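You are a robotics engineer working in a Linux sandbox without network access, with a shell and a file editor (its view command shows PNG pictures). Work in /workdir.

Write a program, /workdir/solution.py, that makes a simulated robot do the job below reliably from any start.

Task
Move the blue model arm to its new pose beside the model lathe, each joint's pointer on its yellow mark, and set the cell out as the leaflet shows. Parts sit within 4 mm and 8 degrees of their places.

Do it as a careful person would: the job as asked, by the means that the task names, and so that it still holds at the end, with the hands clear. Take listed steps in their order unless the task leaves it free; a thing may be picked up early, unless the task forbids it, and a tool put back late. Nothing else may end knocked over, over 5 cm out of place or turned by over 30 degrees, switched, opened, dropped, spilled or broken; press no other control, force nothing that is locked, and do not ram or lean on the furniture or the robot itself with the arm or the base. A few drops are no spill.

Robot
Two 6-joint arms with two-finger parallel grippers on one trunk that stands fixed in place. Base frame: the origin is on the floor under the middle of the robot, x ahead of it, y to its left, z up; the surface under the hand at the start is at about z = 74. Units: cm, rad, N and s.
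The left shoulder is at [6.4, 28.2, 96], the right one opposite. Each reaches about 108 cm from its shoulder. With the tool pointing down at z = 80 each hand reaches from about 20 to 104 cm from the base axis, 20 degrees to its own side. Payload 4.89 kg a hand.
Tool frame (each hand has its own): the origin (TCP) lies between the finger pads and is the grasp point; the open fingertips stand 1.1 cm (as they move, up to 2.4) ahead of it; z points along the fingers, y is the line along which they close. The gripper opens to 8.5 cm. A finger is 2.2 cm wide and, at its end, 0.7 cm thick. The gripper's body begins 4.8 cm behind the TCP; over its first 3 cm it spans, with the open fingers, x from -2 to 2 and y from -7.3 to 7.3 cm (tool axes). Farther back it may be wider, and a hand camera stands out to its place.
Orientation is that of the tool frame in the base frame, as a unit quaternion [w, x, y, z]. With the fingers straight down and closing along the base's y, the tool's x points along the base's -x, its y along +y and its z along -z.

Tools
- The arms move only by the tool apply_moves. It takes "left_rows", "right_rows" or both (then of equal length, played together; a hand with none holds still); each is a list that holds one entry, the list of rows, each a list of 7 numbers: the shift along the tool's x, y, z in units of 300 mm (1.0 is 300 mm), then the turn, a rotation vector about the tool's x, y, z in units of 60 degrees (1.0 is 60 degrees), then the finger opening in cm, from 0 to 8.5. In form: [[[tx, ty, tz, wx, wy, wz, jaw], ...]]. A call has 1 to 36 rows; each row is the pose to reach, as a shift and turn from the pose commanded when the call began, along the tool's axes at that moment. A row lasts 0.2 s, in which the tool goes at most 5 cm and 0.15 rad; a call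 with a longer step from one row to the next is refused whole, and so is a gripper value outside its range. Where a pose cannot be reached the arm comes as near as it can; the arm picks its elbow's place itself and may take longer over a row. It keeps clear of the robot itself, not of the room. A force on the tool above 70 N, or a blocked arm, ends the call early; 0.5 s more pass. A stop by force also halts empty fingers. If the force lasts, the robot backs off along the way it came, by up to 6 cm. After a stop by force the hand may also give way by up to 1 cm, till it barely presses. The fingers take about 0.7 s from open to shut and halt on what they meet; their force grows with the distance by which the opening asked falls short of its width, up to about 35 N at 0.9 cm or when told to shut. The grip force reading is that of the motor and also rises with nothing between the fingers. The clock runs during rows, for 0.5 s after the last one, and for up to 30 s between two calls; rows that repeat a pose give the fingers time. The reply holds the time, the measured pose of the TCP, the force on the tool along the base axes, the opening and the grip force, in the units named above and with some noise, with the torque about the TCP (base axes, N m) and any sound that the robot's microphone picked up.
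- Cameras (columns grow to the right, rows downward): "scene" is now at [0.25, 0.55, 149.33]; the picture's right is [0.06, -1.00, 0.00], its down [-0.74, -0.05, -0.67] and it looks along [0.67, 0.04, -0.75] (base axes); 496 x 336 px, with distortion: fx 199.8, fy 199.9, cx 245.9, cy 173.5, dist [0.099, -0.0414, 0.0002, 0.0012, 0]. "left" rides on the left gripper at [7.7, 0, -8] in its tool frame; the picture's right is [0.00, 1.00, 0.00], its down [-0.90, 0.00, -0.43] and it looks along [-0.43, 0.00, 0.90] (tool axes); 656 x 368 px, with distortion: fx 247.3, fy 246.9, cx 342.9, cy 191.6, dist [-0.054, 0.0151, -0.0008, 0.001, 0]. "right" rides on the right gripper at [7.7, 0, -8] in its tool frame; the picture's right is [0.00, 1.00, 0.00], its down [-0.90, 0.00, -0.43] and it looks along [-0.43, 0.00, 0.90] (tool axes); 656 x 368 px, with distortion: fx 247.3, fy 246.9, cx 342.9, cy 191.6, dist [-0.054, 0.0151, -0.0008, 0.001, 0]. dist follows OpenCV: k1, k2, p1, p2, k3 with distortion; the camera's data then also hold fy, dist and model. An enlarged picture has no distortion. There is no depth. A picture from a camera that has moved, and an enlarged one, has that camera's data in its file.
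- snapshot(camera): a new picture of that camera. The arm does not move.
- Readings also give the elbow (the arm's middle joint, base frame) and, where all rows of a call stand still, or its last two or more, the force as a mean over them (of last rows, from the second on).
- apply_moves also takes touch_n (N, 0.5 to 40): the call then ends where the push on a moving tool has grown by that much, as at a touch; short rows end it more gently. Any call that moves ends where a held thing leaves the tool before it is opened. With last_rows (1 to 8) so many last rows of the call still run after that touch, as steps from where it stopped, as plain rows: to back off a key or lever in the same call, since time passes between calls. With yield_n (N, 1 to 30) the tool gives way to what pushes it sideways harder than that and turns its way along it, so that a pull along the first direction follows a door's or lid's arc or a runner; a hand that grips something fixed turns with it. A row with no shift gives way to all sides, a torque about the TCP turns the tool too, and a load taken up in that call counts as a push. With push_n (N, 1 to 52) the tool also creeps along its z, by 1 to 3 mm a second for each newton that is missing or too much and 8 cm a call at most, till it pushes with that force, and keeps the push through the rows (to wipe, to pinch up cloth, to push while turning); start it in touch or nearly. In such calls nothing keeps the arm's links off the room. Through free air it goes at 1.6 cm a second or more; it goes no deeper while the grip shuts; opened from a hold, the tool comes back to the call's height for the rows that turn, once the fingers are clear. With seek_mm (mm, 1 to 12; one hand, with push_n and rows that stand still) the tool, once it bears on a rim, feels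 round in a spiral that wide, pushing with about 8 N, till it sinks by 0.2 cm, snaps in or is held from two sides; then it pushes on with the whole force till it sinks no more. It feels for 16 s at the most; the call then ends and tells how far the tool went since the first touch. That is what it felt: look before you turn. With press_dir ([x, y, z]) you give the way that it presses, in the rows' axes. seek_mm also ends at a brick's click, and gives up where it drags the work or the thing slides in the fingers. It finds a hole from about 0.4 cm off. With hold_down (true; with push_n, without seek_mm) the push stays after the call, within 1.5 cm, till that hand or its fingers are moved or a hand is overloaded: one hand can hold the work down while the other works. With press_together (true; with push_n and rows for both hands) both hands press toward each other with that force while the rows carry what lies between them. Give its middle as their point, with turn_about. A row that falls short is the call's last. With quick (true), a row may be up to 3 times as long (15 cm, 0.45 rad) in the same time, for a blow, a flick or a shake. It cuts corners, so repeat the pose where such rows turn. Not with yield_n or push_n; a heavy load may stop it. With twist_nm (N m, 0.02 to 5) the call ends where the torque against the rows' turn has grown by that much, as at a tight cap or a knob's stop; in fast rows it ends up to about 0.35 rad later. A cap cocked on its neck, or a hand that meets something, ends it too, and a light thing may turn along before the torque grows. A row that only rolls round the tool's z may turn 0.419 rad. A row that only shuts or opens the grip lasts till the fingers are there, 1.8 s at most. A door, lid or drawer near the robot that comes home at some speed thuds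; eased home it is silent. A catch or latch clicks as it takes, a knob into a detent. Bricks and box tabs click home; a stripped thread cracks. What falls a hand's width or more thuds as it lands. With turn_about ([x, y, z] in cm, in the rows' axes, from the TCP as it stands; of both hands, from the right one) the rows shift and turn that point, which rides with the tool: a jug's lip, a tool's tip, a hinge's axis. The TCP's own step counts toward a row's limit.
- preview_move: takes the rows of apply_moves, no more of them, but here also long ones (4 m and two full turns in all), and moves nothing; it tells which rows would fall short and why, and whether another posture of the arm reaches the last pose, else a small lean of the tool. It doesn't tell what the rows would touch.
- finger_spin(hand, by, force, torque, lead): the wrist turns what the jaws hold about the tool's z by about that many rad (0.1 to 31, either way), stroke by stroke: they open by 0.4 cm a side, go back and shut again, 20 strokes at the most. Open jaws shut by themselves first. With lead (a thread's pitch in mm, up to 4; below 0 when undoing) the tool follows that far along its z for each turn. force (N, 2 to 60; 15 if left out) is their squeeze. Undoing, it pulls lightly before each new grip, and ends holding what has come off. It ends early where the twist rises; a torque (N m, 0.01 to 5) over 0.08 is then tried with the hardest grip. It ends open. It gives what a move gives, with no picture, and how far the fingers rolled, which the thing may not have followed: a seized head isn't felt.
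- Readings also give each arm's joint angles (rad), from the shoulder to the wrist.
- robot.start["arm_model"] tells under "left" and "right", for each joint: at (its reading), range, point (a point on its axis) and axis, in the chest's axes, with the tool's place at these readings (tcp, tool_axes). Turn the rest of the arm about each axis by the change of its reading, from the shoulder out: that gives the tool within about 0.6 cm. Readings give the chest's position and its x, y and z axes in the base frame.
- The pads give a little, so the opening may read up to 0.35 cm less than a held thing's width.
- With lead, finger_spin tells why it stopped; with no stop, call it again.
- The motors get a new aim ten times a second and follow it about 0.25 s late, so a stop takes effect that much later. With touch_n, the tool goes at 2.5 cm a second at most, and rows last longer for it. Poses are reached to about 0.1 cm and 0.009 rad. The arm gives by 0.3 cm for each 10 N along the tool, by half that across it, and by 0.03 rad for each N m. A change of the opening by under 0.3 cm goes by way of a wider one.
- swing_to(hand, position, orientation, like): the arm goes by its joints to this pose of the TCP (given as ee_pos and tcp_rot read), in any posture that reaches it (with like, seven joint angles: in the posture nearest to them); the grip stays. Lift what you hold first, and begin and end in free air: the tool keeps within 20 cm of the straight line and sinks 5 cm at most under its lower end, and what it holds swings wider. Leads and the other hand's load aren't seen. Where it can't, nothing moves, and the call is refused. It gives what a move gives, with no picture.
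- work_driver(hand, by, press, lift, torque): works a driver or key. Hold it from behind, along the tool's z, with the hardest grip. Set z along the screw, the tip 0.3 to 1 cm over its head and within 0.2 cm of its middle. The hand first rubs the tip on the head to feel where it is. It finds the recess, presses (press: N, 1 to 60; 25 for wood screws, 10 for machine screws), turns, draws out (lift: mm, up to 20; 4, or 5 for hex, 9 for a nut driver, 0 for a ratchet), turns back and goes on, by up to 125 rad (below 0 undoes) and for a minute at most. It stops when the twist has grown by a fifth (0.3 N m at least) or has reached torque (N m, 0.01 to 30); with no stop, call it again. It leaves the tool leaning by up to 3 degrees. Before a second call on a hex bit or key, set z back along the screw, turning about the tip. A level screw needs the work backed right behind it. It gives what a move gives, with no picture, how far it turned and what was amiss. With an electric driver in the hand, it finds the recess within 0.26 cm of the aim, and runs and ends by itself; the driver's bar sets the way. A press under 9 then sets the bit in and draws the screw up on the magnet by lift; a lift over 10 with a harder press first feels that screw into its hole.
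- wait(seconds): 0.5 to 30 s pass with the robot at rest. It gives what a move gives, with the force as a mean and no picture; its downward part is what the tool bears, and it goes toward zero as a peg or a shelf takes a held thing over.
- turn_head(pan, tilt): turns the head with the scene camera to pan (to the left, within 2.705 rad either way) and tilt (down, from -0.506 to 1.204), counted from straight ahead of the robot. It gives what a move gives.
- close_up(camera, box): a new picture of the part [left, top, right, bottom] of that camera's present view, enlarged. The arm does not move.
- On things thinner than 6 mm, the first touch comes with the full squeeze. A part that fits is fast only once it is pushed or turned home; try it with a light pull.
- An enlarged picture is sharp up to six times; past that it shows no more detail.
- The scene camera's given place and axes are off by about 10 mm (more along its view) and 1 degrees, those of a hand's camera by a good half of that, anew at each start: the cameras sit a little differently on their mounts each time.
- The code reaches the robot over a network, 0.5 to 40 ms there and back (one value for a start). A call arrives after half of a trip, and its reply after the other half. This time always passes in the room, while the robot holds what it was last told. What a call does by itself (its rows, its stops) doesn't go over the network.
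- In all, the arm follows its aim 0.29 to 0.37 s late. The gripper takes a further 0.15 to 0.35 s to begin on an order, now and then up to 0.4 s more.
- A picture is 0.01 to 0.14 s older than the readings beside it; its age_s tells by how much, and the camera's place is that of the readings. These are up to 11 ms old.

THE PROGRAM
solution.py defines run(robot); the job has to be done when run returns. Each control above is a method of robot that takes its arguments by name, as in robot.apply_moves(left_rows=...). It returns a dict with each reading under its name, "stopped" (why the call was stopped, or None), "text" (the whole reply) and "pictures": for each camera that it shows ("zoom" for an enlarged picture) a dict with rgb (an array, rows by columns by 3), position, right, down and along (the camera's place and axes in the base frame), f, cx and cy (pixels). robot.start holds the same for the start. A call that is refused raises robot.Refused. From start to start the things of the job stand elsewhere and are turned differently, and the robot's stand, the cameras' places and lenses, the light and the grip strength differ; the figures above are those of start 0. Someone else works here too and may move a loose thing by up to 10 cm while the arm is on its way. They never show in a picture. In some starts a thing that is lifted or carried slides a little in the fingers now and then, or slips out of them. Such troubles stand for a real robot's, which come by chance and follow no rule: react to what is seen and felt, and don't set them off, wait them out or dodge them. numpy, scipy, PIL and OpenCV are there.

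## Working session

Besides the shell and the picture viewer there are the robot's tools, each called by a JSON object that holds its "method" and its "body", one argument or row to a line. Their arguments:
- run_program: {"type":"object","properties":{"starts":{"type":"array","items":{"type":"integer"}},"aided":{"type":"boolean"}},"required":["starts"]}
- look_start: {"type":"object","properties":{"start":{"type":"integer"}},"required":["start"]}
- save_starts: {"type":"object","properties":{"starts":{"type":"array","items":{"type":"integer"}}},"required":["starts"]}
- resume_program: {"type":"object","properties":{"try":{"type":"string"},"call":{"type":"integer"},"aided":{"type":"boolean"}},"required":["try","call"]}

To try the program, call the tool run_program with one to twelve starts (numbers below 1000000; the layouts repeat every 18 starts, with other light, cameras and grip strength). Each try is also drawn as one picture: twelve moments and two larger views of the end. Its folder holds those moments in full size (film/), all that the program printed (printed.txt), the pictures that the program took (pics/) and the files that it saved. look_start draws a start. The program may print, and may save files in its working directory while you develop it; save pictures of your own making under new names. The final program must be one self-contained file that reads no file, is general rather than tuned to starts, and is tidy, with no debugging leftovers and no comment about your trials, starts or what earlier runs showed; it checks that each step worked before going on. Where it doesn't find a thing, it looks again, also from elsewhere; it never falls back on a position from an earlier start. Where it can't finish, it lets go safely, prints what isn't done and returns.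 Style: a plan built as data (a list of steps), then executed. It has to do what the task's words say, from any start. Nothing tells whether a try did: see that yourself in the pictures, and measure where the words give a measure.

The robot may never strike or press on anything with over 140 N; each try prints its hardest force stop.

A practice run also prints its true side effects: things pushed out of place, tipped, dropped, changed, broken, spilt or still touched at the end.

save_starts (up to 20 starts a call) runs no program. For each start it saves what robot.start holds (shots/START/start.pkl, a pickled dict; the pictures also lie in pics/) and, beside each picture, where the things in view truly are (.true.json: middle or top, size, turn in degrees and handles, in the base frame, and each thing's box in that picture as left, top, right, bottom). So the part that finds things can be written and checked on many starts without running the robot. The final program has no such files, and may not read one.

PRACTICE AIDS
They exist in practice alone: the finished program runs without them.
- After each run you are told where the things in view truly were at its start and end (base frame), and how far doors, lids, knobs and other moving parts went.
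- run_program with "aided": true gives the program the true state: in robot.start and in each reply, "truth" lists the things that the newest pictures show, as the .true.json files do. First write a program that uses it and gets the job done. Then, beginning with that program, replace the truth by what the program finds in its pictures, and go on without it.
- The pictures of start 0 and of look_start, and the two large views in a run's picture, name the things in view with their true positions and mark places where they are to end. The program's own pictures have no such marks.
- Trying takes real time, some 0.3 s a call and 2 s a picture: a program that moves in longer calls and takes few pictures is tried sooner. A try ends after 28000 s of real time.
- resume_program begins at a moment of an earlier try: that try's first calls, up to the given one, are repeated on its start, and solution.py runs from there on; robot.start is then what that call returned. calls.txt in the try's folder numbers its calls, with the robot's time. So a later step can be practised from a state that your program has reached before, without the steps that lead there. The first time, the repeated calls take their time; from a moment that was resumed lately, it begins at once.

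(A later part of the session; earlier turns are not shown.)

```bash
cd /workdir && cat dev/p9_*.py
```

```text
# ---------------------------------------------------------------- gripping and carrying

@dataclass(eq=False)
class Carry:
    name: str
    hand: Hand
    grasp: Grasp
    goal: np.ndarray
    cost: float


def back_off(thing, grasp, tool=None):
    """The pose from which the open hand slides along its fingers to a grasp, and can rise clear of the thing."""
    tool = thing.tool(grasp) if tool is None else tool
    balls = gripper_balls(grasp.opening)
    rising = (carry(tool, balls[:, :3]) + grid([0], [0], range(0, 20, 2))[:, None]).reshape(-1, 3)
    for distance in range(3, 20):
        if thing.body.clearance(rising - distance * tool[:3, 2], np.resize(balls[:, 3], len(rising)), ROOMY).min() > 2:
            break
    return tool @ shift(z=-distance)


def access(cell, hand, thing, grasp, others):
    """How much room the open hand has as it slides to a grasp."""
    tool = thing.tool(grasp)
    if ease(hand.side, tool[None])[0] < 4:
        return -np.inf
    tools = stations(straight(hand.side, back_off(thing, grasp), tool))
    far = [other for other in others if other.model is not LATHE]
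    return cell.clearance(hand, tools, grasp.opening, far, near=[thing, cell.fixed[0]]).min()


def room_for(thing, others):
    skin = thing.skin(1.0)
    return min(other.body.clearance(skin, np.zeros(len(skin)), 10).min() for other in others)


def lifted(cell, thing, tool):
    """The tool pose at which a thing is held clear of what it stands on, and of the pegs there."""
    pegged = thing.stand[2, 3] > BOARD_HEIGHT + 2 or room_for(thing, [cell.pegs]) < 0.5
    return shift(z=SKIM + PEG_HEIGHT * pegged) @ tool


def best_carry(cell, name, thing, goals, others):
    """The roomiest and lowest way in which one hand takes a thing to one of the goals, or None."""
    ends = [replace(thing, pose=goal) for goal in goals]
    ends = [end for end in ends
            if room_for(end, [one for one in others if one.body.high[2] > end.stand[2, 3] + PEG_HEIGHT + 0.2]) > TIGHT]
    options = []
    for hand, grasp in itertools.product(cell.hands, thing.model.grasps if ends else ()):
        first = access(cell, hand, thing, grasp, others)
        for end in ends if first > TIGHT else ():
            room = min(first, access(cell, hand, end, grasp, others))
            if room > TIGHT:
                tools = np.array([thing.tool(grasp), end.tool(grasp)])
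                merit = room + grasp.merit + min(20, *ease(hand.side, tools)) / 20 - 0.4 * cell.tried[hand, grasp]
                length = norm(np.diff(coordinates(hand.side, tools), axis=0)[0] * STRIDE)
                options.append((length / 25 - merit, merit, hand, grasp, end))
    best = None
    for least, merit, hand, grasp, end in sorted(options, key=lambda option: option[0])[:6]:
        if best and best.cost < least + 1.5:
            break
        start, goal = (lifted(cell, one, one.tool(grasp)) for one in (thing, end))
        cost = cell.route(hand, start, goal, grasp.width, others, carry(inverse(thing.tool(grasp)), thing.skin(1.5)))[1]
        ways_in = (cell.route(hand, hand.rest, back_off(one, grasp), grasp.opening, others + [one])[0]
                   for one in (thing, end))
        if cost / 50 - merit < (best.cost if best else np.inf) and all(ways_in):
            best = Carry(name, hand, grasp, end.pose, cost / 50 - merit)
    return best


def free_stands(cell, thing, others, spots, turns):
    """The thing on each of these spots and in each of these turns where it has level ground and room round it."""
    for spot, turned in itertools.product(spots, turns):
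        there = replace(thing, pose=shift(*spot) @ turned)
        skin = carry(inverse(cell.board), there.skin(3))
        foot = (skin[skin[:, 2] < skin[:, 2].min() + 0.3, None] + grid([-1, 1], [-1, 1], [0])).reshape(-1, 3)
        level = over_board(foot).all() or (over_table(foot).all() and room_for(there, cell.ground[:1]) > 1)
        if level and room_for(there, [cell.pegs]) > 1.5 and room_for(there, others) > 3:
            yield there


def resting_places(cell, thing, others, toward):
    """The thing upright, or more nearly so, on the free spots that make the shortest ways to a point."""
    spots = np.vstack([cell.spots([PARKED[0], -1], [PARKED[1], -2]),
                       cell.spots([-45, -37, -29, 29, 37, 45], range(-14, 20, 8))])
    detours = norm(spots - thing.pose[:3, 3]) + norm(spots - toward)
    yaws = heading(cell.board) + np.array([0, 90, -90, 180][:4 // thing.model.same])
    turns = [turn("z", yaw) @ rest for yaw in yaws for rest in thing.model.rests
             if lean(rest) < max(lean(thing.rest), 1)]
    return itertools.islice(free_stands(cell, thing, others, spots[np.argsort(detours)], turns), 40)


def refuges(cell, hand):
    """Poses close by in which the hand can stand its load and grip it anew, the nearest first."""
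    part, others = cell.parts[hand.holds], cell.standing(hand.holds)
    spots = cell.spots(*cell.on_board(part.pose)[:2, 3:] + np.arange(-20, 21, 2))
    spots = spots[np.argsort(norm(spots - part.pose[:3, 3]))]
    for there in free_stands(cell, part, others, spots, [turn("z", heading(part.stand)) @ part.rest]):
        if access(cell, hand, there, hand.grasp, others) > 2 * TIGHT:
            yield there.pose


def relay(cell, name, goals, others, dearest):
    """The first of two carries that together take a part to a goal at less than some cost, or None."""
    thing, best = cell.parts[name], None
    for count, there in enumerate(resting_places(cell, thing, others, goals[0][:3, 3])):
        if count >= 10 and dearest < np.inf:
            break
        first = best_carry(cell, name, thing, [there.pose @ way for way in same_ways(thing.model)], others)
        second = first and first.cost + 1 < dearest and best_carry(cell, name, there, goals, others)
        if second and first.cost + second.cost + 4 < dearest:
            best, dearest = first, first.cost + second.cost + 4
    return best


def next_carry(cell, name, place):
    """The next carry toward a part's place: straight there, a part that is in the way, or by way of a rest."""
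    thing, others = cell.parts[name], cell.standing(name)
    goals = [cell.board @ shift(*place) @ way for way in same_ways(thing.model)]
    direct = best_carry(cell, name, thing, goals, others)
    if direct:
        return direct.cost > 6.5 and relay(cell, name, goals, others, direct.cost) or direct
    for blocker in cell.loose(name):
        rest = cell.standing(name, blocker)
        if best_carry(cell, name, thing, goals, rest):
            moved = cell.parts[blocker]
            for there in resting_places(cell, moved, rest + [thing], moved.pose[:3, 3]):
                aside = best_carry(cell, blocker, moved, [there.pose], rest + [thing])
                if aside and best_carry(cell, name, thing, goals, rest + [there]):
                    return aside
    return relay(cell, name, goals, others, np.inf)


def grip(cell, hand, name, grasp, slack):
    """Close the hand on a part, looking on the way and before closing that it is still there."""
    def glance(limit):
        before = cell.parts[name]
        seen = track(cell, hand, name, before, slack)
        if not seen:
            lose(cell, name, f"the pictures do not show the {name} where it was")
        cell.parts[name] = seen
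        distance, angle = apart(before.tool(grasp), seen.tool(grasp))
        if distance > limit or angle > 10 * limit:
            cell.doubtful.add(name)
            raise Trouble(f"the {name} stands {distance:.1f} cm and {angle:.0f} degrees from where it was seen")

    cell.checked = False
    hand.set_fingers(grasp.opening)
    if not cell.travel(hand, back_off(cell.parts[name], grasp)):
        raise Trouble(f"the {hand.side} hand has no way to the {name}")
    glance(1.0)
    hand.go(back_off(cell.parts[name], grasp))
    hand.grasp, hand.holds = grasp, name
    hand.go(cell.parts[name].tool(grasp), touch_n=12)
    glance(0.5)
    hand.squeeze(grasp.width)
    if not hand.pinches or abs(hand.gap - grasp.width) > 0.4:
        lose(cell, name, f"the fingers closed to {hand.gap:.1f} cm on the {name}, which is {grasp.width} cm wide")


def release(cell, hand):
    """Open the fingers and draw them back from the part; more steeply if something stands behind them."""
    name, hand.holds, hand.load = hand.holds, None, None
    hand.set_fingers(hand.grasp.opening)
    back = (back_off(cell.parts[name], hand.grasp, hand.aim) - hand.aim)[:3, 3]
    for steeper in (0, 0.4, 0.7, 1):
        way = straight(hand.side, hand.aim, shift(*(1 - steeper) * back + [0, 0, steeper * norm(back)]) @ hand.aim)
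        rooms = cell.clearance(hand, stations(way), hand.opening, cell.standing(name, "plinth"))
        if rooms.min() >= min(0, rooms[0]) and hand.glide(way, GENTLE, touch_n=12):
            return
    raise Trouble(f"the {hand.side} hand cannot draw back from the {name}")


def follow_load(cell, hand, thorough):
    """See how the part lies in the fingers now, and tell whether it has slid; mostly it does so along their pads."""
    name, wider = hand.holds, hand.gap - hand.grasp.width
    held = cell.parts[name] = replace(cell.parts[name], pose=hand.pose @ hand.load)
    slack = [0.4, 0.05, 0.6, 0.4, 5, 0.6] if wider < 0.15 else [0.6, 0.3, 0.8, 3, 8, 4]
    seen = hand.pinches and track(cell, hand, name, replace(held, pivot=inverse(hand.load)), slack, thorough)
    if not seen:
        lose(cell, name, f"the {name} is no longer in the fingers as it was; they are {hand.gap:.1f} cm apart")
    slid = not within(held.pose, seen.pose, 0.35, 2.0)
    if slid or thorough:
        cell.parts[name], hand.load = replace(held, pose=seen.pose), inverse(hand.pose) @ seen.pose
    return slid


def legs_to(cell, hand, goal):
    """Short legs by which the hand takes its load to just over a goal; there are none if there is no way."""
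    part = cell.parts[hand.holds]
    over = lifted(cell, replace(part, pose=goal), goal @ inverse(hand.load))
    corners, _ = cell.route(hand, hand.aim, over, hand.gap, cell.standing(hand.holds),
                            carry(inverse(hand.pose), part.skin(1.5)))
    return [leg for one, other in zip([hand.aim, *corners], corners)
            for leg in stations(straight(hand.side, one, other), (5.5, 35))[1:]]


def carry_over(cell, hand, goal, anew):
    """Take the load to just over its goal, looking at it after each leg; the result is the pose that it is over.

    If it is to be gripped anew, has slid far in the fingers or has no way there, it is taken to a refuge instead.
    """
    for _ in range(6):
        part = cell.parts[hand.holds]
        go_on = not anew and (within(part.tool(hand.grasp), hand.pose, 1.3, 12) or apart(part.pose, goal)[0] < 7)
        close_by = itertools.islice(refuges(cell, hand), 6)
        ends = itertools.chain([goal], close_by) if go_on else itertools.chain(close_by, [goal])
        end, legs = next(((end, legs) for end in ends if (legs := legs_to(cell, hand, end))), (None, []))
        if not legs:
            raise Trouble(f"there is no clear way for the {hand.holds} as it lies in the fingers")
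        for leg in legs:
            hand.go(leg, pace=CARRYING)
            if follow_load(cell, hand, leg is legs[-1]):
                break
        else:
            return end
    raise Trouble(f"the {hand.holds} keeps sliding in the fingers")


def set_down(cell, hand, goal):
    """Lower the load to its goal, feeling for the pegs if it comes to rest short of it; tell whether it got down."""
    tool = goal @ inverse(hand.load)
    hand.go(shift(z=hand.aim[2, 3] - tool[2, 3]) @ tool)
    hand.glide(straight(hand.side, hand.aim, shift(z=-0.3) @ tool), GENTLE, touch_n=8)
    if hand.pose[2, 3] - tool[2, 3] > 0.3:
        down = (hand.aim[:3, :3].T @ [0, 0, -1]).tolist()
        hand.send([hand.aim] * 5, push_n=10, seek_mm=4, press_dir=down)
    cell.parts[hand.holds] = replace(cell.parts[hand.holds], pose=hand.pose @ hand.load)
    return hand.pose[2, 3] - tool[2, 3] < 0.55


def perform(cell, job):
    name, hand = job.name, job.hand
    cell.tried[hand, job.grasp] += 1
    cell.park(cell.other(hand))
    level = lean(cell.parts[name].stand) < 1
    grip(cell, hand, name, job.grasp, [0.5, 0.5, 0, 0, 0, 3] if level else [0.5, 0.5, 0.2, 2, 2, 3])
    review(cell, name)
    part = track(cell, hand, name, cell.parts[name], [0.3, 0.3, 0, 0, 0, 3]) or cell.parts[name]
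    cell.parts[name], hand.load = part, inverse(hand.pose) @ part.pose
    for last_go in (False, False, True):
        hand.go(lifted(cell, cell.parts[name], hand.aim))
        follow_load(cell, hand, True)
        if set_down(cell, hand, carry_over(cell, hand, job.goal, last_go)):
            break
    release(cell, hand)
    examine(cell, hand, name)


def set_out(cell, model, place):
    """Make one carry toward getting a part of this kind onto its pegs."""
    cell.park(*cell.hands)
    review(cell)
    names = [name for name in PARTS if PARTS[name] is model and name not in cell.seated]
    for name in sorted(names, key=lambda name: apart(cell.parts[name].pose, cell.board @ shift(*place))[0]):
        if name in cell.doubtful or within(cell.parts[name].pose, cell.board @ shift(*place), 0.6, 181):
            examine(cell, cell.nearer(cell.parts[name].pose[:3, 3]), name)
            cell.park(*cell.hands)
        if name in cell.seated:
            return None
        job = next_carry(cell, name, place)
        if job:
            return perform(cell, job)
    raise Trouble(f"neither hand has a clear way to take the {model.name} to its place")


def let_go(cell):
    """Put down what is held, and bring both hands clear."""
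    for hand in sorted(cell.hands, key=lambda hand: hand.grasp in BASE_GRASPS):
        if hand.load is not None:
            name = hand.holds
            if hand.pinches:
                hand.glide(straight(hand.side, hand.aim, shift(z=BOARD_HEIGHT - 1.7 - (hand.aim @ hand.load)[2, 3])
                                    @ hand.aim), GENTLE, touch_n=6)
            cell.parts[name] = replace(cell.parts[name], pose=hand.pose @ hand.load)
            cell.missing.add(name)
        if hand.holds:
            release(cell, hand)


# ---------------------------------------------------------------- the model arm's joints

ON_MARK = 4.0       # how many degrees a pointer may stand off its mark


def read_marks(cell):
    """Read where the yellow mark stands on each of the arm's dials."""
    hand = cell.hands[1]
    cell.park(cell.other(hand))
    arm, others = cell.parts["arm"], cell.standing("arm")
    for azimuth, elevation in ((0, 25), (-90, 55), (180, 60), (90, 55), (-130, 60), (130, 60), (25, 35), (-25, 35)):
        view = len(cell.marks) < len(JOINTS) and cell.look(hand, arm.skin(2), azimuth, elevation, 28)
        if view:
            seen = fit(arm, [view], others, [0.2, 0.2, 0.1, 0, 0, 0, 1, 2, 2, 4], [0.4, 0.25, 0.15])[0]
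            for joint in set(range(len(JOINTS))) - cell.marks.keys():
                dial = cell.shoot(cell.cameras[hand], dial_ring(seen, joint, range(0, 360, 30)))
                mark = read_dial(seen, joint, dial, others) if dial else None
                cell.marks.update({} if mark is None else {joint: mark})
    if len(cell.marks) < len(JOINTS):
        raise Trouble("not every dial shows its yellow mark")


def cramp(cell, seen):
    """Note that there is too little room round the arm, and break off."""
    cell.cramped = True
    raise Trouble(seen)


def make_room(cell):
    """Take the loose part that stands nearest to the arm, if one is near it, farther away."""
    def away(thing):
        return apart(thing.pose, cell.parts["arm"].pose)[0]

    cell.cramped = False
    cell.park(*cell.hands)
    for name in sorted(cell.loose(), key=lambda name: away(cell.parts[name])):
        part, others = cell.parts[name], cell.standing(name)
        for there in resting_places(cell, part, others, part.pose[:3, 3]) if away(part) < 28 else ():
            job = away(there) > 30 and best_carry(cell, name, part, [there.pose], others)
            if job:
                return perform(cell, job)
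    raise Trouble("there is no loose part near the arm that a hand could take away")


def steady_base(cell):
    """Hold the arm's base with one hand, so that it stays on its pegs; the other hand is returned."""
    for hand in cell.hands:
        if hand.holds:
            return cell.other(hand)
    hand = cell.hands[0]
    cell.park(cell.other(hand))
    rooms = [access(cell, hand, cell.parts["arm"], grasp, cell.standing("arm", "plinth")) for grasp in BASE_GRASPS]
    room, grasp = max(zip(rooms, BASE_GRASPS), key=lambda option: option[0] + option[1].merit * (option[0] > TIGHT))
    if room < TIGHT:
        cramp(cell, "the hand has no room to hold the arm's base")
    grip(cell, hand, "arm", grasp, [0.2, 0.2, 0.1])
    return cell.other(hand)


def between(path, pitch):
    """Joint angles all along a path, at most pitch apart."""
    return np.vstack([np.linspace(one, other, 2 + int(np.abs(other - one).max() / pitch))
                      for one, other in zip(path, path[1:])])


def joint_path(cell, goal):
    """Joint angles that take the arm to a goal clear of everything, with its shoulder raised if need be."""
    arm, others = cell.parts["arm"], cell.standing("arm", "plinth")
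    paths = [[arm.angles, goal]]
    for lift, short in itertools.product((30, 45), (10, 7, 0)):
        early = goal - [short * np.sign(goal[0] - arm.angles[0]), 0, 0, 0]
        paths.append([arm.angles, np.r_[arm.angles[0], goal[1] - lift, goal[2:]], early - [0, lift, 0, 0], early, goal])
    wanted = min(0.9, room_for(arm, others) - 0.1)
    for path in paths:
        if all(room_for(replace(arm, angles=angles), others) > wanted for angles in between(path, 5)):
            return path
    return None


def best_lead(cell, hand, grasps, path):
    """The roomiest of the grasps by which a hand can lead the arm along a path, or None."""
    others = cell.standing("arm")
    arms = [replace(cell.parts["arm"], angles=angles) for angles in between(path, 8)]
    options = []
    for grasp in grasps:
        tools = np.array([arm.tool(grasp) for arm in arms])
        room = min(access(cell, hand, arms[0], grasp, others), access(cell, hand, arms[-1], grasp, others),
                   cell.clearance(hand, tools, grasp.width, others).min())
        if room > TIGHT:
            options.append((room + grasp.merit, grasp))
    return max(options, key=lambda option: option[0])[1] if options else None


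def turn_joints(cell, joints):
    """Make one stroke toward getting these joints onto their marks, and measure what it did."""
    hand = steady_base(cell)
    angles, marks = cell.parts["arm"].angles, np.array([cell.marks[joint] for joint in range(len(JOINTS))])
    wrist = joints == [3]
    led = np.isin(range(len(JOINTS)), joints)
    path = joint_path(cell, np.where(led, marks, angles)) or joint_path(cell, np.r_[marks[:3], angles[3]])
    if not path:
        cramp(cell, "the arm cannot get to its marks without touching something")
    grasp = best_lead(cell, hand, HAND_GRASPS if wrist else FOREARM_GRASPS, path)
    while not grasp and len(path) == 2 and np.abs(path[1] - path[0]).max() > 20:
        path[1] = (path[0] + path[1]) / 2
        grasp = best_lead(cell, hand, HAND_GRASPS if wrist else FOREARM_GRASPS, path)
    if not grasp:
        cramp(cell, "the hand has no room to move the arm")
    grip(cell, hand, "arm", grasp, [0.15, 0.15, 0.1, 0, 0, 0, 1, 1, 1, 3])
    lead(cell, hand, path[1:], np.array([0, 0, 0, 1]) if wrist else np.array([1, 1, 1, 0]))
    release(cell, hand)
    examine(cell, hand, "arm")


def lead(cell, hand, path, free):
    """Move the gripped link so that the free joints go through the angles of a path."""
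    arm, link = cell.parts["arm"], hand.grasp.link
    on_link = inverse(arm.links[link]) @ hand.aim
    for corner in path:
        start, step = cell.parts["arm"].angles, free * (corner - cell.parts["arm"].angles)

        def way(parts):
            return np.array([arm.pose @ arm_links(start + part * step)[link] @ on_link for part in parts])

        reached = hand.glide(way, GENTLE, touch_n=40)
        parts = np.linspace(0, 1, 50)
        part = 1 if reached else parts[np.argmin([sum(apart(pose, hand.pose)) for pose in way(parts)])]
        cell.parts["arm"] = replace(arm, angles=start + part * step)
        if not reached:
            cell.doubtful.add("arm")
            raise Trouble(f"the arm's joints would not go on; the hand felt {norm(hand.force):.0f} N")


def on_marks(cell, joints):
    return all(joint in cell.marks and abs(cell.parts["arm"].angles[joint] - cell.marks[joint]) < ON_MARK
               for joint in joints)


def free_base(cell):
    let_go(cell)
    cell.park(cell.hands[0])
    examine(cell, cell.hands[1], "arm")


def check_all(cell):
    """Look at the parts once more, and leave the hands at rest; the arm sits right only if the plinth does."""
    for name in sorted(PARTS.keys() - {"plinth"}, key=lambda name: cell.parts[name].pose[1, 3]):
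        hand = cell.nearer(cell.parts[name].pose[:3, 3])
        cell.park(cell.other(hand))
        examine(cell, hand, name)
    cell.park(*cell.hands)
    cell.checked = True


# ---------------------------------------------------------------- the plan

@dataclass(eq=False)
class Step:
    aim: str
    done: callable      # tells from what has been seen whether the aim is reached
    act: callable       # one go at it
    goes: int = 6       # how many goes in a row it gets


def seating(aim, model, index=0):
    place = model.places[index]
    return Step(aim, lambda cell: place in cell.seated.values(), lambda cell: set_out(cell, model, place), 14)


def turning(aim, *joints):
    return Step(aim, lambda cell: on_marks(cell, joints), lambda cell: turn_joints(cell, list(joints)), 8)


PLAN = [
    Step("find the board", lambda cell: cell.calibrated, survey, 3),
    Step("find the parts", lambda cell: not cell.missing, find_missing, 3),
    seating("set the plinth on its pegs", PLINTH),
    seating("set the arm on the plinth", ARM),
    Step("read the yellow marks", lambda cell: len(cell.marks) == len(JOINTS), read_marks, 3),
    Step("make room round the arm", lambda cell: not cell.cramped, make_room),
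    turning("turn the shoulder and the elbow to their marks", 1, 2),
    turning("turn the wrist to its mark", 3),
    turning("swing the arm to the lathe", 0, 1, 2),
    Step("let go of the arm", lambda cell: not any(hand.holds for hand in cell.hands), free_base),
    seating("set the station on its pegs", STATION),
    seating("set the drill on its pegs", DRILL),
    seating("set the magazine on its pegs", MAGAZINE),
    seating("set the right fence on its pegs", FENCE, 0),
    seating("set the left fence on its pegs", FENCE, 1),
    Step("look the cell over", lambda cell: cell.checked, check_all, 3),
]


def attempt(cell, aim, act):
    """Tell whether an act ran to its end; whatever breaks it off, the hands must still get to let go."""
    try:
        act(cell)
    except Exception as trouble:
        print(f"{aim}: {trouble}")
        return False
    return True


def stand_clear(cell):
    let_go(cell)
    cell.park(*cell.hands)


def run(robot):
    cell = Cell(robot)
    goes = Counter()
    for _ in range(8 * len(PLAN)):
        step = next((step for step in PLAN if not step.done(cell)), None)
        if not step or goes[step] == step.goes:
            break
        if not attempt(cell, step.aim, step.act):
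            any(attempt(cell, "let go", let_go) for _ in range(3))
        goes[step] = 0 if step.done(cell) else goes[step] + 1
    any(attempt(cell, "stand clear", stand_clear) for _ in range(3))
    left = [step.aim for step in PLAN if not step.done(cell)]
    print("Not done: " + "; ".join(left) if left else "The cell is set out.")
```

```bash
cd /workdir && cat dev/p6_*.py dev/p3_*.py
```

```text
# ---------------------------------------------------------------- finding things by their colours

# A tone's three shades: how much redder than blue, less green than both, and brighter it is than the board.
SHADES = np.float32([[1, 0, -1], [0.5, -1, 0.5], [1 / 3, 1 / 3, 1 / 3]]).T
COLOURS = {     # the shades of each colour, and how far they stray
    "table": ((0.30, 0.035, -0.50), (0.06, 0.025, 0.22)),
    "board": ((0.00, 0.00, -0.05), (0.03, 0.015, 0.17)),
    "light": ((0.03, 0.00, -0.25), (0.06, 0.02, 0.35)),
    "grey": ((-0.03, 0.01, -0.55), (0.06, 0.02, 0.33)),
    "dark": ((-0.12, 0.04, -0.85), (0.09, 0.03, 0.33)),
    "blue": ((-0.72, 0.08, -0.75), (0.25, 0.05, 0.36)),
    "yellow": ((1.05, -0.33, -0.45), (0.35, 0.17, 0.36)),
}


def palette(model):
    return [list(COLOURS).index(solid.colour) for solid in model.solids]


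class Sight:
    """How strongly each pixel of a view speaks for each colour, against what is known to lie there."""

    def __init__(self, view, ground, others):
        self.view = view
        shades = (view.tone[::LATTICE, ::LATTICE] - view.camera.white) @ SHADES
        likely = np.array([np.log((1 + norm((shades - mean) / stray) ** 2 / 4) ** -3 / np.prod(stray))
                           for mean, stray in COLOURS.values()])
        ends, free = view.lattice
        parts = np.array([thing.body.reached(view.eye, ends) for thing in (*ground, *others)])
        parts = parts.reshape(-1, *shades.shape[:2])
        backdrop = likely[:5].max(0)
        for thing, here in zip((*ground, *others), (parts == parts.min(0)) & (parts < 1)):
            known = likely[:, here][palette(thing.model)].max(0)
            backdrop[here] = known if thing in ground else np.maximum(known, backdrop[here])
        self.odds = (likely - backdrop).clip(-2, 2)
        self.depth = np.pad((FAR * parts.min(0).clip(max=1) + 1)[1:-1, 1:-1], 1) * free.reshape(backdrop.shape)

    def at(self, seen, colours):
        """The odds for these colours at points in the camera's frame, and which of the points show."""
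        pixels = (self.view.project(seen) / LATTICE + 0.5).astype(int)
        row, column = pixels[..., 1].clip(0, len(self.depth) - 1), pixels[..., 0].clip(0, len(self.depth[0]) - 1)
        shown = (self.depth[row, column] > seen[..., 2]) & (seen[..., 2] > 1)
        return self.odds[colours, row, column] * shown, shown


def facets(thing, eye):
    """Points evenly spread over what the eye sees of a thing: points, colours, links and the area of each."""
    body = thing.body
    ticks = spread(-1.1 * body.radius, 1.1 * body.radius, np.clip(body.radius / 11, 0.3, 0.8))
    plane = np.linalg.svd([body.middle - eye])[2][1:]
    rays = body.middle - eye + grid(ticks, ticks) @ turn("z", 27)[:2, :2] @ plane
    parts = body.entries(eye, eye + rays)
    hit = np.isfinite(parts.min(0))
    colours, links = np.array([palette(thing.model), [s.link for s in thing.model.solids]])[:, parts.argmin(0)[hit]]
    return eye + parts.min(0)[hit, None] * rays[hit], colours, links, (ticks[1] - ticks[0]) ** 2


def likeness(thing, sights, variants):
    """For each variant of the thing's link poses, the summed odds for it and the area on which they rest."""
    moves = variants @ np.linalg.inv(thing.links)
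    sums = np.zeros((2, len(variants)))
    for sight in sights:
        points, colours, links, area = facets(thing, sight.view.eye)
        for link in np.unique(links):
            seen = carry(inverse(sight.view.pose) @ moves[:, link], points[links == link])
            sums += area * np.sum(sight.at(seen, colours[links == link]), -1)
    return sums


def sweep(thing, rest, sights, spots):
    """The thing in one of its rests on the best of some spots that lie close together, and the odds for it."""
    best = (0.0, None)
    colour = palette(thing.model)[0]
    feet = [sight.at(carry(inverse(sight.view.pose), spots + [0, 0, 0.6]), colour)[0] for sight in sights]
    spots = spots[np.sum(feet, 0) > 0]
    if not len(spots):
        return best
    middle = spots.mean(0)
    for yaw in range(0, 360 // thing.model.alike, 15):
        trial = replace(thing, pose=shift(*middle) @ turn("z", yaw) @ rest)
        variants = np.tile(trial.links, (len(spots), 1, 1, 1))
        variants[:, :, :3, 3] += (spots - middle)[:, None]
        odds = likeness(trial, sights, variants)[0]
        if odds.max() > best[0]:
            best = (odds.max(), replace(thing, pose=variants[odds.argmax(), 0]))
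    return best


def polish(thing, sights, slack):
    """Move a thing, by about slack, to where the colours bear it out best."""
    slack = thing.freedom(slack)
    chance = np.random.default_rng(0)
    for scale in np.geomspace(1, 0.2, 6):
        steps = scale * slack * chance.normal(size=(30 * np.count_nonzero(slack), 10))
        odds = likeness(thing, sights, np.array([thing.varied(step).links for step in steps]))[0]
        thing = thing.varied(steps[np.argsort(-odds)[:6]].mean(0))
    return thing


def bend(arm, joint, views, others):
    """The model arm with a joint turned, even far, to where the edges of the limb beyond it are plainly found."""
    limb = replace(arm, model=replace(ARM, solids=[solid for solid in ARM.solids if solid.link == max(joint + 1, 2)]))
    turning = np.arange(len(JOINTS)) == joint
    best = 0.55
    for angle in sorted(range(-64, 65, 8), key=abs):
        trial, counts = fit(replace(limb, angles=limb.angles + turning * angle), views, others,
                            [0.15, 0.15, 0.1, 0, 0, 0, *(5 * turning)], [0.5, 0.25, 0.12])
        if support(counts) > best + 0.02:
            best, arm = support(counts), replace(arm, angles=trial.angles)
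    return arm


def testimony(thing, signs, views, others):
    """For each view and sign, 1 if the sign is there, -1 if it is not, and 0 if its place does not show."""
    points = np.array([carry(thing.links[sign.link], [sign.on, sign.beside]) for sign in signs]).reshape(-1, 3)
    votes = []
    for view in views:
        shown = view.shows(points, others) & ~thing.body.hides(view.eye, points + 0.005 * (view.eye - points), -0.03)
        tones = view.tones(points)
        contrast = dot(tones[::2] - tones[1::2], np.array([sign.differs for sign in signs]))
        votes.append((contrast - 1).clip(-1, 1) * shown[::2] * shown[1::2])
    return np.array(votes)


def face(thing, views, others, known):
    """The thing turned as its signs tell, and whether they leave no doubt; a known turn yields only if they do."""
    model = thing.model
    if model is ARM:
        ways = [thing.varied(np.array([0, 0, 0, 0, 0, 1, -1, 0, 0, 0]) * wrap(DETENT * k)) for k in range(24)]
    else:
        ways = [replace(thing, pose=thing.pose @ turn("z", 360 * k / model.alike))
                for k in range(model.alike // model.same)]
    if len(ways) == 1:
        return thing, True
    votes = np.array([testimony(way, model.signs, views, others).sum() for way in ways])
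    plain = votes.max() > 0.5 and votes.max() - np.median(np.sort(votes)[:-1]) > 0.9
    best = 0 if known and not (plain and votes[0] < -0.5) else votes.argmax()
    return ways[best], plain and votes[best] > 0.5


def dial_ring(arm, joint, angles):
    """The points that a joint's pointer would point at, at these angles, on either side of the arm."""
    links = np.array([arm_links(np.where(np.arange(4) == joint, angle, arm.angles))[joint + 1] for angle in angles])
    return carry(arm.pose @ links, np.multiply(DIALS[joint], [(1, 1, 1), (1, -1, 1)])).reshape(-1, 3)


def read_dial(arm, joint, view, others):
    """The angle of the detent at which a joint's yellow mark stands, or None if the view does not show it plainly."""
    if joint:
        hub = replace(ARM, solids=[solid for solid in ARM.solids if solid.link == joint][-2:])
        arm = replace(fit(replace(arm, model=hub), [view], others, [0.15] * 3, [0.25, 0.15, 0.1])[0], model=ARM)
    angles = np.arange(-180.0, 180)
    points = dial_ring(arm, joint, angles)
    shown = view.shows(points, others) & ~arm.body.hides(view.eye, points + 0.005 * (view.eye - points), -0.03)
    redness = (view.tones(points) - view.camera.white) @ SHADES[:, 0]
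    yellow = (shown & (redness > 0.35)).reshape(-1, 2).any(1)
    if not 6 <= yellow.sum() <= 36:
        return None
    middle = np.exp(1j * np.radians(angles[yellow])).mean()
    angle = np.angle(middle, deg=True)
    detent = DETENT * round(angle / DETENT)
    whole = shown.reshape(-1, 2).any(1)[np.abs(wrap(angles - angle)) < 20].all()
    return detent if whole and abs(middle) > 0.97 and abs(angle - detent) < DETENT / 3 else None

# ---------------------------------------------------------------- the things of the cell

JOINTS = ("turret", "shoulder", "elbow", "wrist")
DETENT = 15.0
FOLDED = (0, -30, 60, 15)   # the joint angles from which a search for the model arm sets out
DIALS = ((2.42, 0, 2.2), (0, 1.54, 1.72), (1.42, 1.33, 0), (1.1, 1.0, 0))    # what each pointer points at, on its link
PEG_HEIGHT = 1.1


def arm_links(angles):
    """The poses of the model arm's five links in the frame of its base."""
    turret = turn("z", angles[0])
    upper = turret @ shift(z=6.0) @ turn("y", angles[1])
    fore = upper @ shift(z=10.5) @ turn("y", angles[2])
    hand = fore @ shift(x=9.5) @ turn("y", angles[3])
    return np.array([np.eye(4), turret, upper, fore, hand])


@dataclass(eq=False)
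class Grasp:
    tool: np.ndarray        # the tool's pose on the link
    width: float
    opening: float
    link: int = 0
    merit: float = 0.0      # how many cm of clearance it is worth over the other grasps


@dataclass(eq=False)
class Sign:
    """A mark that tells how a thing is turned: a point on it, one beside it, and how their tones differ."""
    on: tuple
    beside: tuple
    differs: np.ndarray
    link: int = 0


BRIGHTER, DARKER = np.array([1.1, 1.1, 1.1]), np.array([-2.5, -2.5, -2.5])
REDDER = np.array([3.0, 0, -3.0])


@dataclass(eq=False)
class Model:
    name: str
    solids: list
    foot: tuple = (0, 0)    # its size in x and y
    places: tuple = ()      # where it belongs on the board
    signs: list = field(default_factory=list)
    grasps: list = field(default_factory=list)
    alike: int = 1          # in how many turns about z its outline is much the same
    same: int = 1           # in how many it is quite the same
    rests: tuple = (np.eye(4),)     # the poses in which it can lie on level ground


@dataclass(eq=False, frozen=True)
class Thing:
    model: Model
    pose: np.ndarray
    angles: tuple = FOLDED
    pivot: np.ndarray = None    # the frame on it along and about which it is varied, if that is not its stand

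    @cached_property
    def rest(self):
        """That one of its rests which it is nearest to."""
        return min(self.model.rests, key=lambda rest: lean(self.pose @ inverse(rest)))

    @cached_property
    def stand(self):
        """The frame of the ground on which it would rest."""
        return self.pose @ inverse(self.rest)

    @cached_property
    def links(self):
        return self.pose @ arm_links(self.angles)

    @cached_property
    def body(self):
        return Body(self.model.solids, self.links)

    def skin(self, pitch):
        return np.vstack([carry(self.links[s.link], s.skin(pitch)) for s in self.model.solids])

    def varied(self, step):
        """The thing after a shift (three numbers), a turn (three) and a move of its joints (four)."""
        pivot = inverse(self.rest) if self.pivot is None else self.pivot
        return replace(self, pose=self.pose @ pivot @ nudge(step) @ inverse(pivot), angles=self.angles + step[6:10])

    def freedom(self, slack):
        """How far it may be off in each of those ten ways; only the model arm has joints."""
        slack = slack if self.model.solids[-1].link else slack[:6]
        return np.r_[slack, np.zeros(10 - len(slack))]

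    def tool(self, grasp):
        return self.links[grasp.link] @ grasp.tool


def top_grasps(height, width, opening, yaws, along=(0,), tilts=(0,), merit=0.0):
    """Grasps from above, also off the middle and leaning about the line of closing."""
    return [Grasp(shift(z=height) @ turn("z", yaw) @ shift(x=x) @ turn("y", tilt) @ tool_down(0),
                  width, opening, merit=merit - abs(x) / 3 - abs(tilt) / 30)
            for yaw in yaws for x in along for tilt in tilts]


def limb_grasps(link, point, tilts, width, opening):
    """Grasps across a link of the model arm; the first of the tilts is the best."""
    return [Grasp(shift(*point) @ turn("y", tilt) @ tool_down(yaw), width, opening, link,
                  merit=-abs(tilt - tilts[0]) / 40 - 0.5 * (link == 2 and yaw == 0))
            for tilt in tilts for yaw in (180, 0)]


PLINTH = Model("plinth", [
    box("dark", 5.6, 5.6, (0, 2.2)),
    box("dark", 5.6, 5.6, (0.94, 0.96), fine=20),
    rod("grey", 0.4, "z", (2.2, 3.15), (-1.5, 0, 0), fine=20),
    rod("grey", 0.25, "z", (2.2, 3.2), (1.5, 0, 0), fine=20),
], (5.6, 5.6), [(7.5, -8.5, 0)], [Sign((0, -2.52, 2.2), (x, -2.4, 2.2), BRIGHTER) for x in (-1, 1)],
    top_grasps(2.3, 5.6, 7.6, (0, 90, 180, 270), tilts=(0, -15, 15)), alike=4)

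ARM = Model("arm", [
    rod("blue", 2.8, "z", (0, 2.2)),
    rod("blue", 1.95, "z", (2.2, 3.2), link=1),
    box("blue", 2.4, 2.65, (3.2, 6), link=1, fine=np.inf),
    rod("blue", 2.1, "y", 3.0, (0, 0, 6), link=1),
    rod("dark", 1.28, "y", 3.6, (0, 0, 6), link=1),
    box("blue", 2.2, 2.0, (0, 10.5), link=2, taper=(0.135, 0)),
    rod("blue", 1.78, "y", 2.6, (0, 0, 10.5), link=2),
    rod("dark", 0.98, "y", 3.2, (0, 0, 10.5), link=2),
    box("blue", 1.58, 1.6, (0, 9.5), turn("y", 90), link=3, taper=(0.175, 0)),
    box("light", (-3.6, 0), 1.4, 1.85, link=3),
    rod("blue", 1.4, "y", 1.9, (9.5, 0, 0), link=3),
    rod("dark", 0.66, "y", 2.5, (9.5, 0, 0), link=3),
    rod("blue", 0.65, "x", (0, 2.7), link=4),
    rod("dark", 0.78, "x", (2.7, 3.9), link=4),
    rod("grey", 1.08, "x", (3.9, 4.3), link=4),
], (5.6, 5.6), [(7.5, -8.5, 2.2)], [Sign((0, -2.8, 0.85), (x, -2.62, 0.85), REDDER) for x in (-1, 1)],
    limb_grasps(2, (0, 0, 5.2), (52, 42, 62, -10, -30), 2.0, 4.2)
    + [Grasp(turn("z", yaw) @ shift(0, -0.9, 2.5) @ turn("x", tilt) @ tool_down(270), 5.6, 7.2, merit=-1.0)
       for yaw in range(0, 360, 10) for tilt in (45, 55, 62)])
BASE_GRASPS = [Grasp(turn("z", yaw) @ shift(0, -0.9, 2.1) @ turn("x", tilt) @ tool_down(90), 5.6, 8.0,
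                     merit=-abs(yaw + 30) / 20) for yaw, tilt in ((-30, 57), (-42, 56), (-15, 60), (0, 60))]
FOREARM_GRASPS = limb_grasps(3, (6.0, 0, 0.9), (-25, -35, -15, -45, -55), 1.6, 4.0)
HAND_GRASPS = [replace(grasp, tool=grasp.tool @ shift(z=-1))
               for grasp in limb_grasps(4, (3.5, 0, 0), (-20, -5, -35, 10, 25), 2.1, 4.0)]

STATION = Model("station", [
    box("light", 4.8, 6.4, (0, 5.84)),
    box("grey", 5.0, 6.6, (5.84, 6.0)),
    box("grey", 3.8, (-3.22, -3.2), (0.9, 4.2), fine=np.inf),
    box("dark", (-1.16, 0.18), 5.16, (6.0, 6.38)),
    rod("light", 0.88, "z", (6.0, 6.28), (1.3, 1.23, 0)),
    box("yellow", (1.43, 1.7), (-3.1, -1.6), (6.0, 7.8)),
], (4.8, 6.4), [(15, -2.5, 0)], [Sign((x, -2.35, 7.2), (1.3, -0.6, 6.0), REDDER) for x in (1.43, 1.7)],
    top_grasps(4.5, 5.0, 7.0, (90, 270), tilts=(0, -20, 20))
    + top_grasps(4.5, 6.6, 8.5, (0, 180), tilts=(0, -20, 20), merit=-0.5), alike=2)

DRILL = Model("drill", [
    box("grey", 5.4, 10, (0, 16.5)),
    box("dark", (-2.72, -2.7), 8.6, (7.6, 12.5), fine=np.inf),
    box("light", (-2.72, -2.7), 9.2, (1.3, 5.8), fine=np.inf),
], (5.4, 10), [(16.5, 8.8, 0)],
    [Sign((-0.2, -5, 10.2), (-0.2, -5, 14), REDDER), Sign((-2.72, 0, 11.6), (-2.72, 0, 14.5), DARKER / 2)],
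    top_grasps(13.7, 5.4, 7.6, (90, 270), tilts=(0, -15, 15)), alike=2)

MAGAZINE = Model("magazine", [
    box("dark", 4, 4, (0, 1.2)),
    rod("grey", 0.87, "z", (1.2, 5.8)),
    *[rod("grey", 0.18, "z", (1.2, 7), (x, y, 0)) for x in (-0.89, 0.89) for y in (-0.89, 0.89)],
], (4, 4), [(-2, -10.5, 0)],
    [Sign((0, y, 1.2), (x, 1.2 * y, 1.2), DARKER) for y in (-1.25, 1.25) for x in (-0.8, 0.8)],
    top_grasps(5.2, 2.1, 4.4, (0, 90, 180, 270), tilts=(0, -20, 20)), alike=4, same=2)

# A fence that has fallen flat can be gripped only by its foot, and so is first stood on its edge.
FLAT = [shift(0.5 * side) @ turn("y", 95 * side) @ shift(-1.1 * side, 0, -0.95) for side in (1, -1)]
ON_EDGE = [shift(0, 0.5 * side, 5) @ turn("x", 90 * side) for side in (1, -1)]
FOOT_GRASPS = [Grasp(turn("z", side) @ shift(0.25, 0, 0.475) @ turn("y", 90) @ turn("z", yaw) @ turn("y", tilt)
                     @ shift(1.1 * np.sign(-tilt), 0, 2.5) @ tool_down(0), 0.95, 3.4, merit=-abs(tilt) / 30)
               for side in (0, 180) for yaw in (90, 270) for tilt in (-25, 25, -45, 45)]
FENCE = Model("fence", [
    box("yellow", 2.2, 10, (0, 0.95)),
    box("yellow", 0.6, 10, (8.4, 10)),
    box("yellow", 0.6, (-5, -4.44), (0.95, 8.4)),
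    box("yellow", 0.6, (4.44, 5), (0.95, 8.4)),
], (2.2, 10), [(20.5, -8, 0), (-19.37, -8, 0)],
    grasps=top_grasps(9.2, 0.6, 3.0, (90, 270), along=(0, -2, 2), tilts=(0, -20, 20))
    + top_grasps(9.2, 0.6, 3.0, (90, 270), tilts=(-35, 35, -50, 50), merit=-1.0) + FOOT_GRASPS,
    alike=2, same=2, rests=(np.eye(4), *FLAT, *ON_EDGE))

PARTS = {"drill": DRILL, "arm": ARM, "first fence": FENCE, "second fence": FENCE,      # the biggest first
         "station": STATION, "plinth": PLINTH, "magazine": MAGAZINE}
FLAT_ON_BOARD = (PLINTH, STATION, DRILL, MAGAZINE, FENCE)

# What is fixed stands in the board's frame, whose origin is the middle of its top.
BOARD = Model("board", [box("board", 44, 30, (-1.2, 0))])
BOARD_HEIGHT = 75.2
PARKED, PARKED_RADIUS = (-10.5, -8), 3.03
TALLEST = 19.0
TABLE = Model("table", [box("table", 130, (-22, 50), (-4, -1.2))])
PEGS = Model("pegs", [box("grey", 0.8, 0.75 * model.foot[1], (0, PEG_HEIGHT), shift(*place))
                      for model in FLAT_ON_BOARD for place in model.places])
LATHE = Model("lathe", [
    box("light", (-19, 10), (5.4, 14.6), (0, 6.8)),
    box("light", (-19, -8.6), (5.3, 14.6), (6.8, 14.3)),
    box("light", (0.5, 10), (5.3, 14.6), (6.8, 14.3)),
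    box("grey", (-8.6, 0.5), (8.5, 14.8), (6.8, 14.2)),
])
LEAFLET = Model("leaflet", [
    box("table", 46, (20, 44), (-1.2, 9.8)),
    box("light", 42, (0, 1), (0, 33), shift(0, 22, 9.8) @ turn("x", -36)),
])


def over_board(points):
    return (np.abs(points[:, :2]) < (22, 15)).all(1)


def over_table(points):
    return (np.abs(points[:, 0]) < 64) & (points[:, 1] > -22)
```

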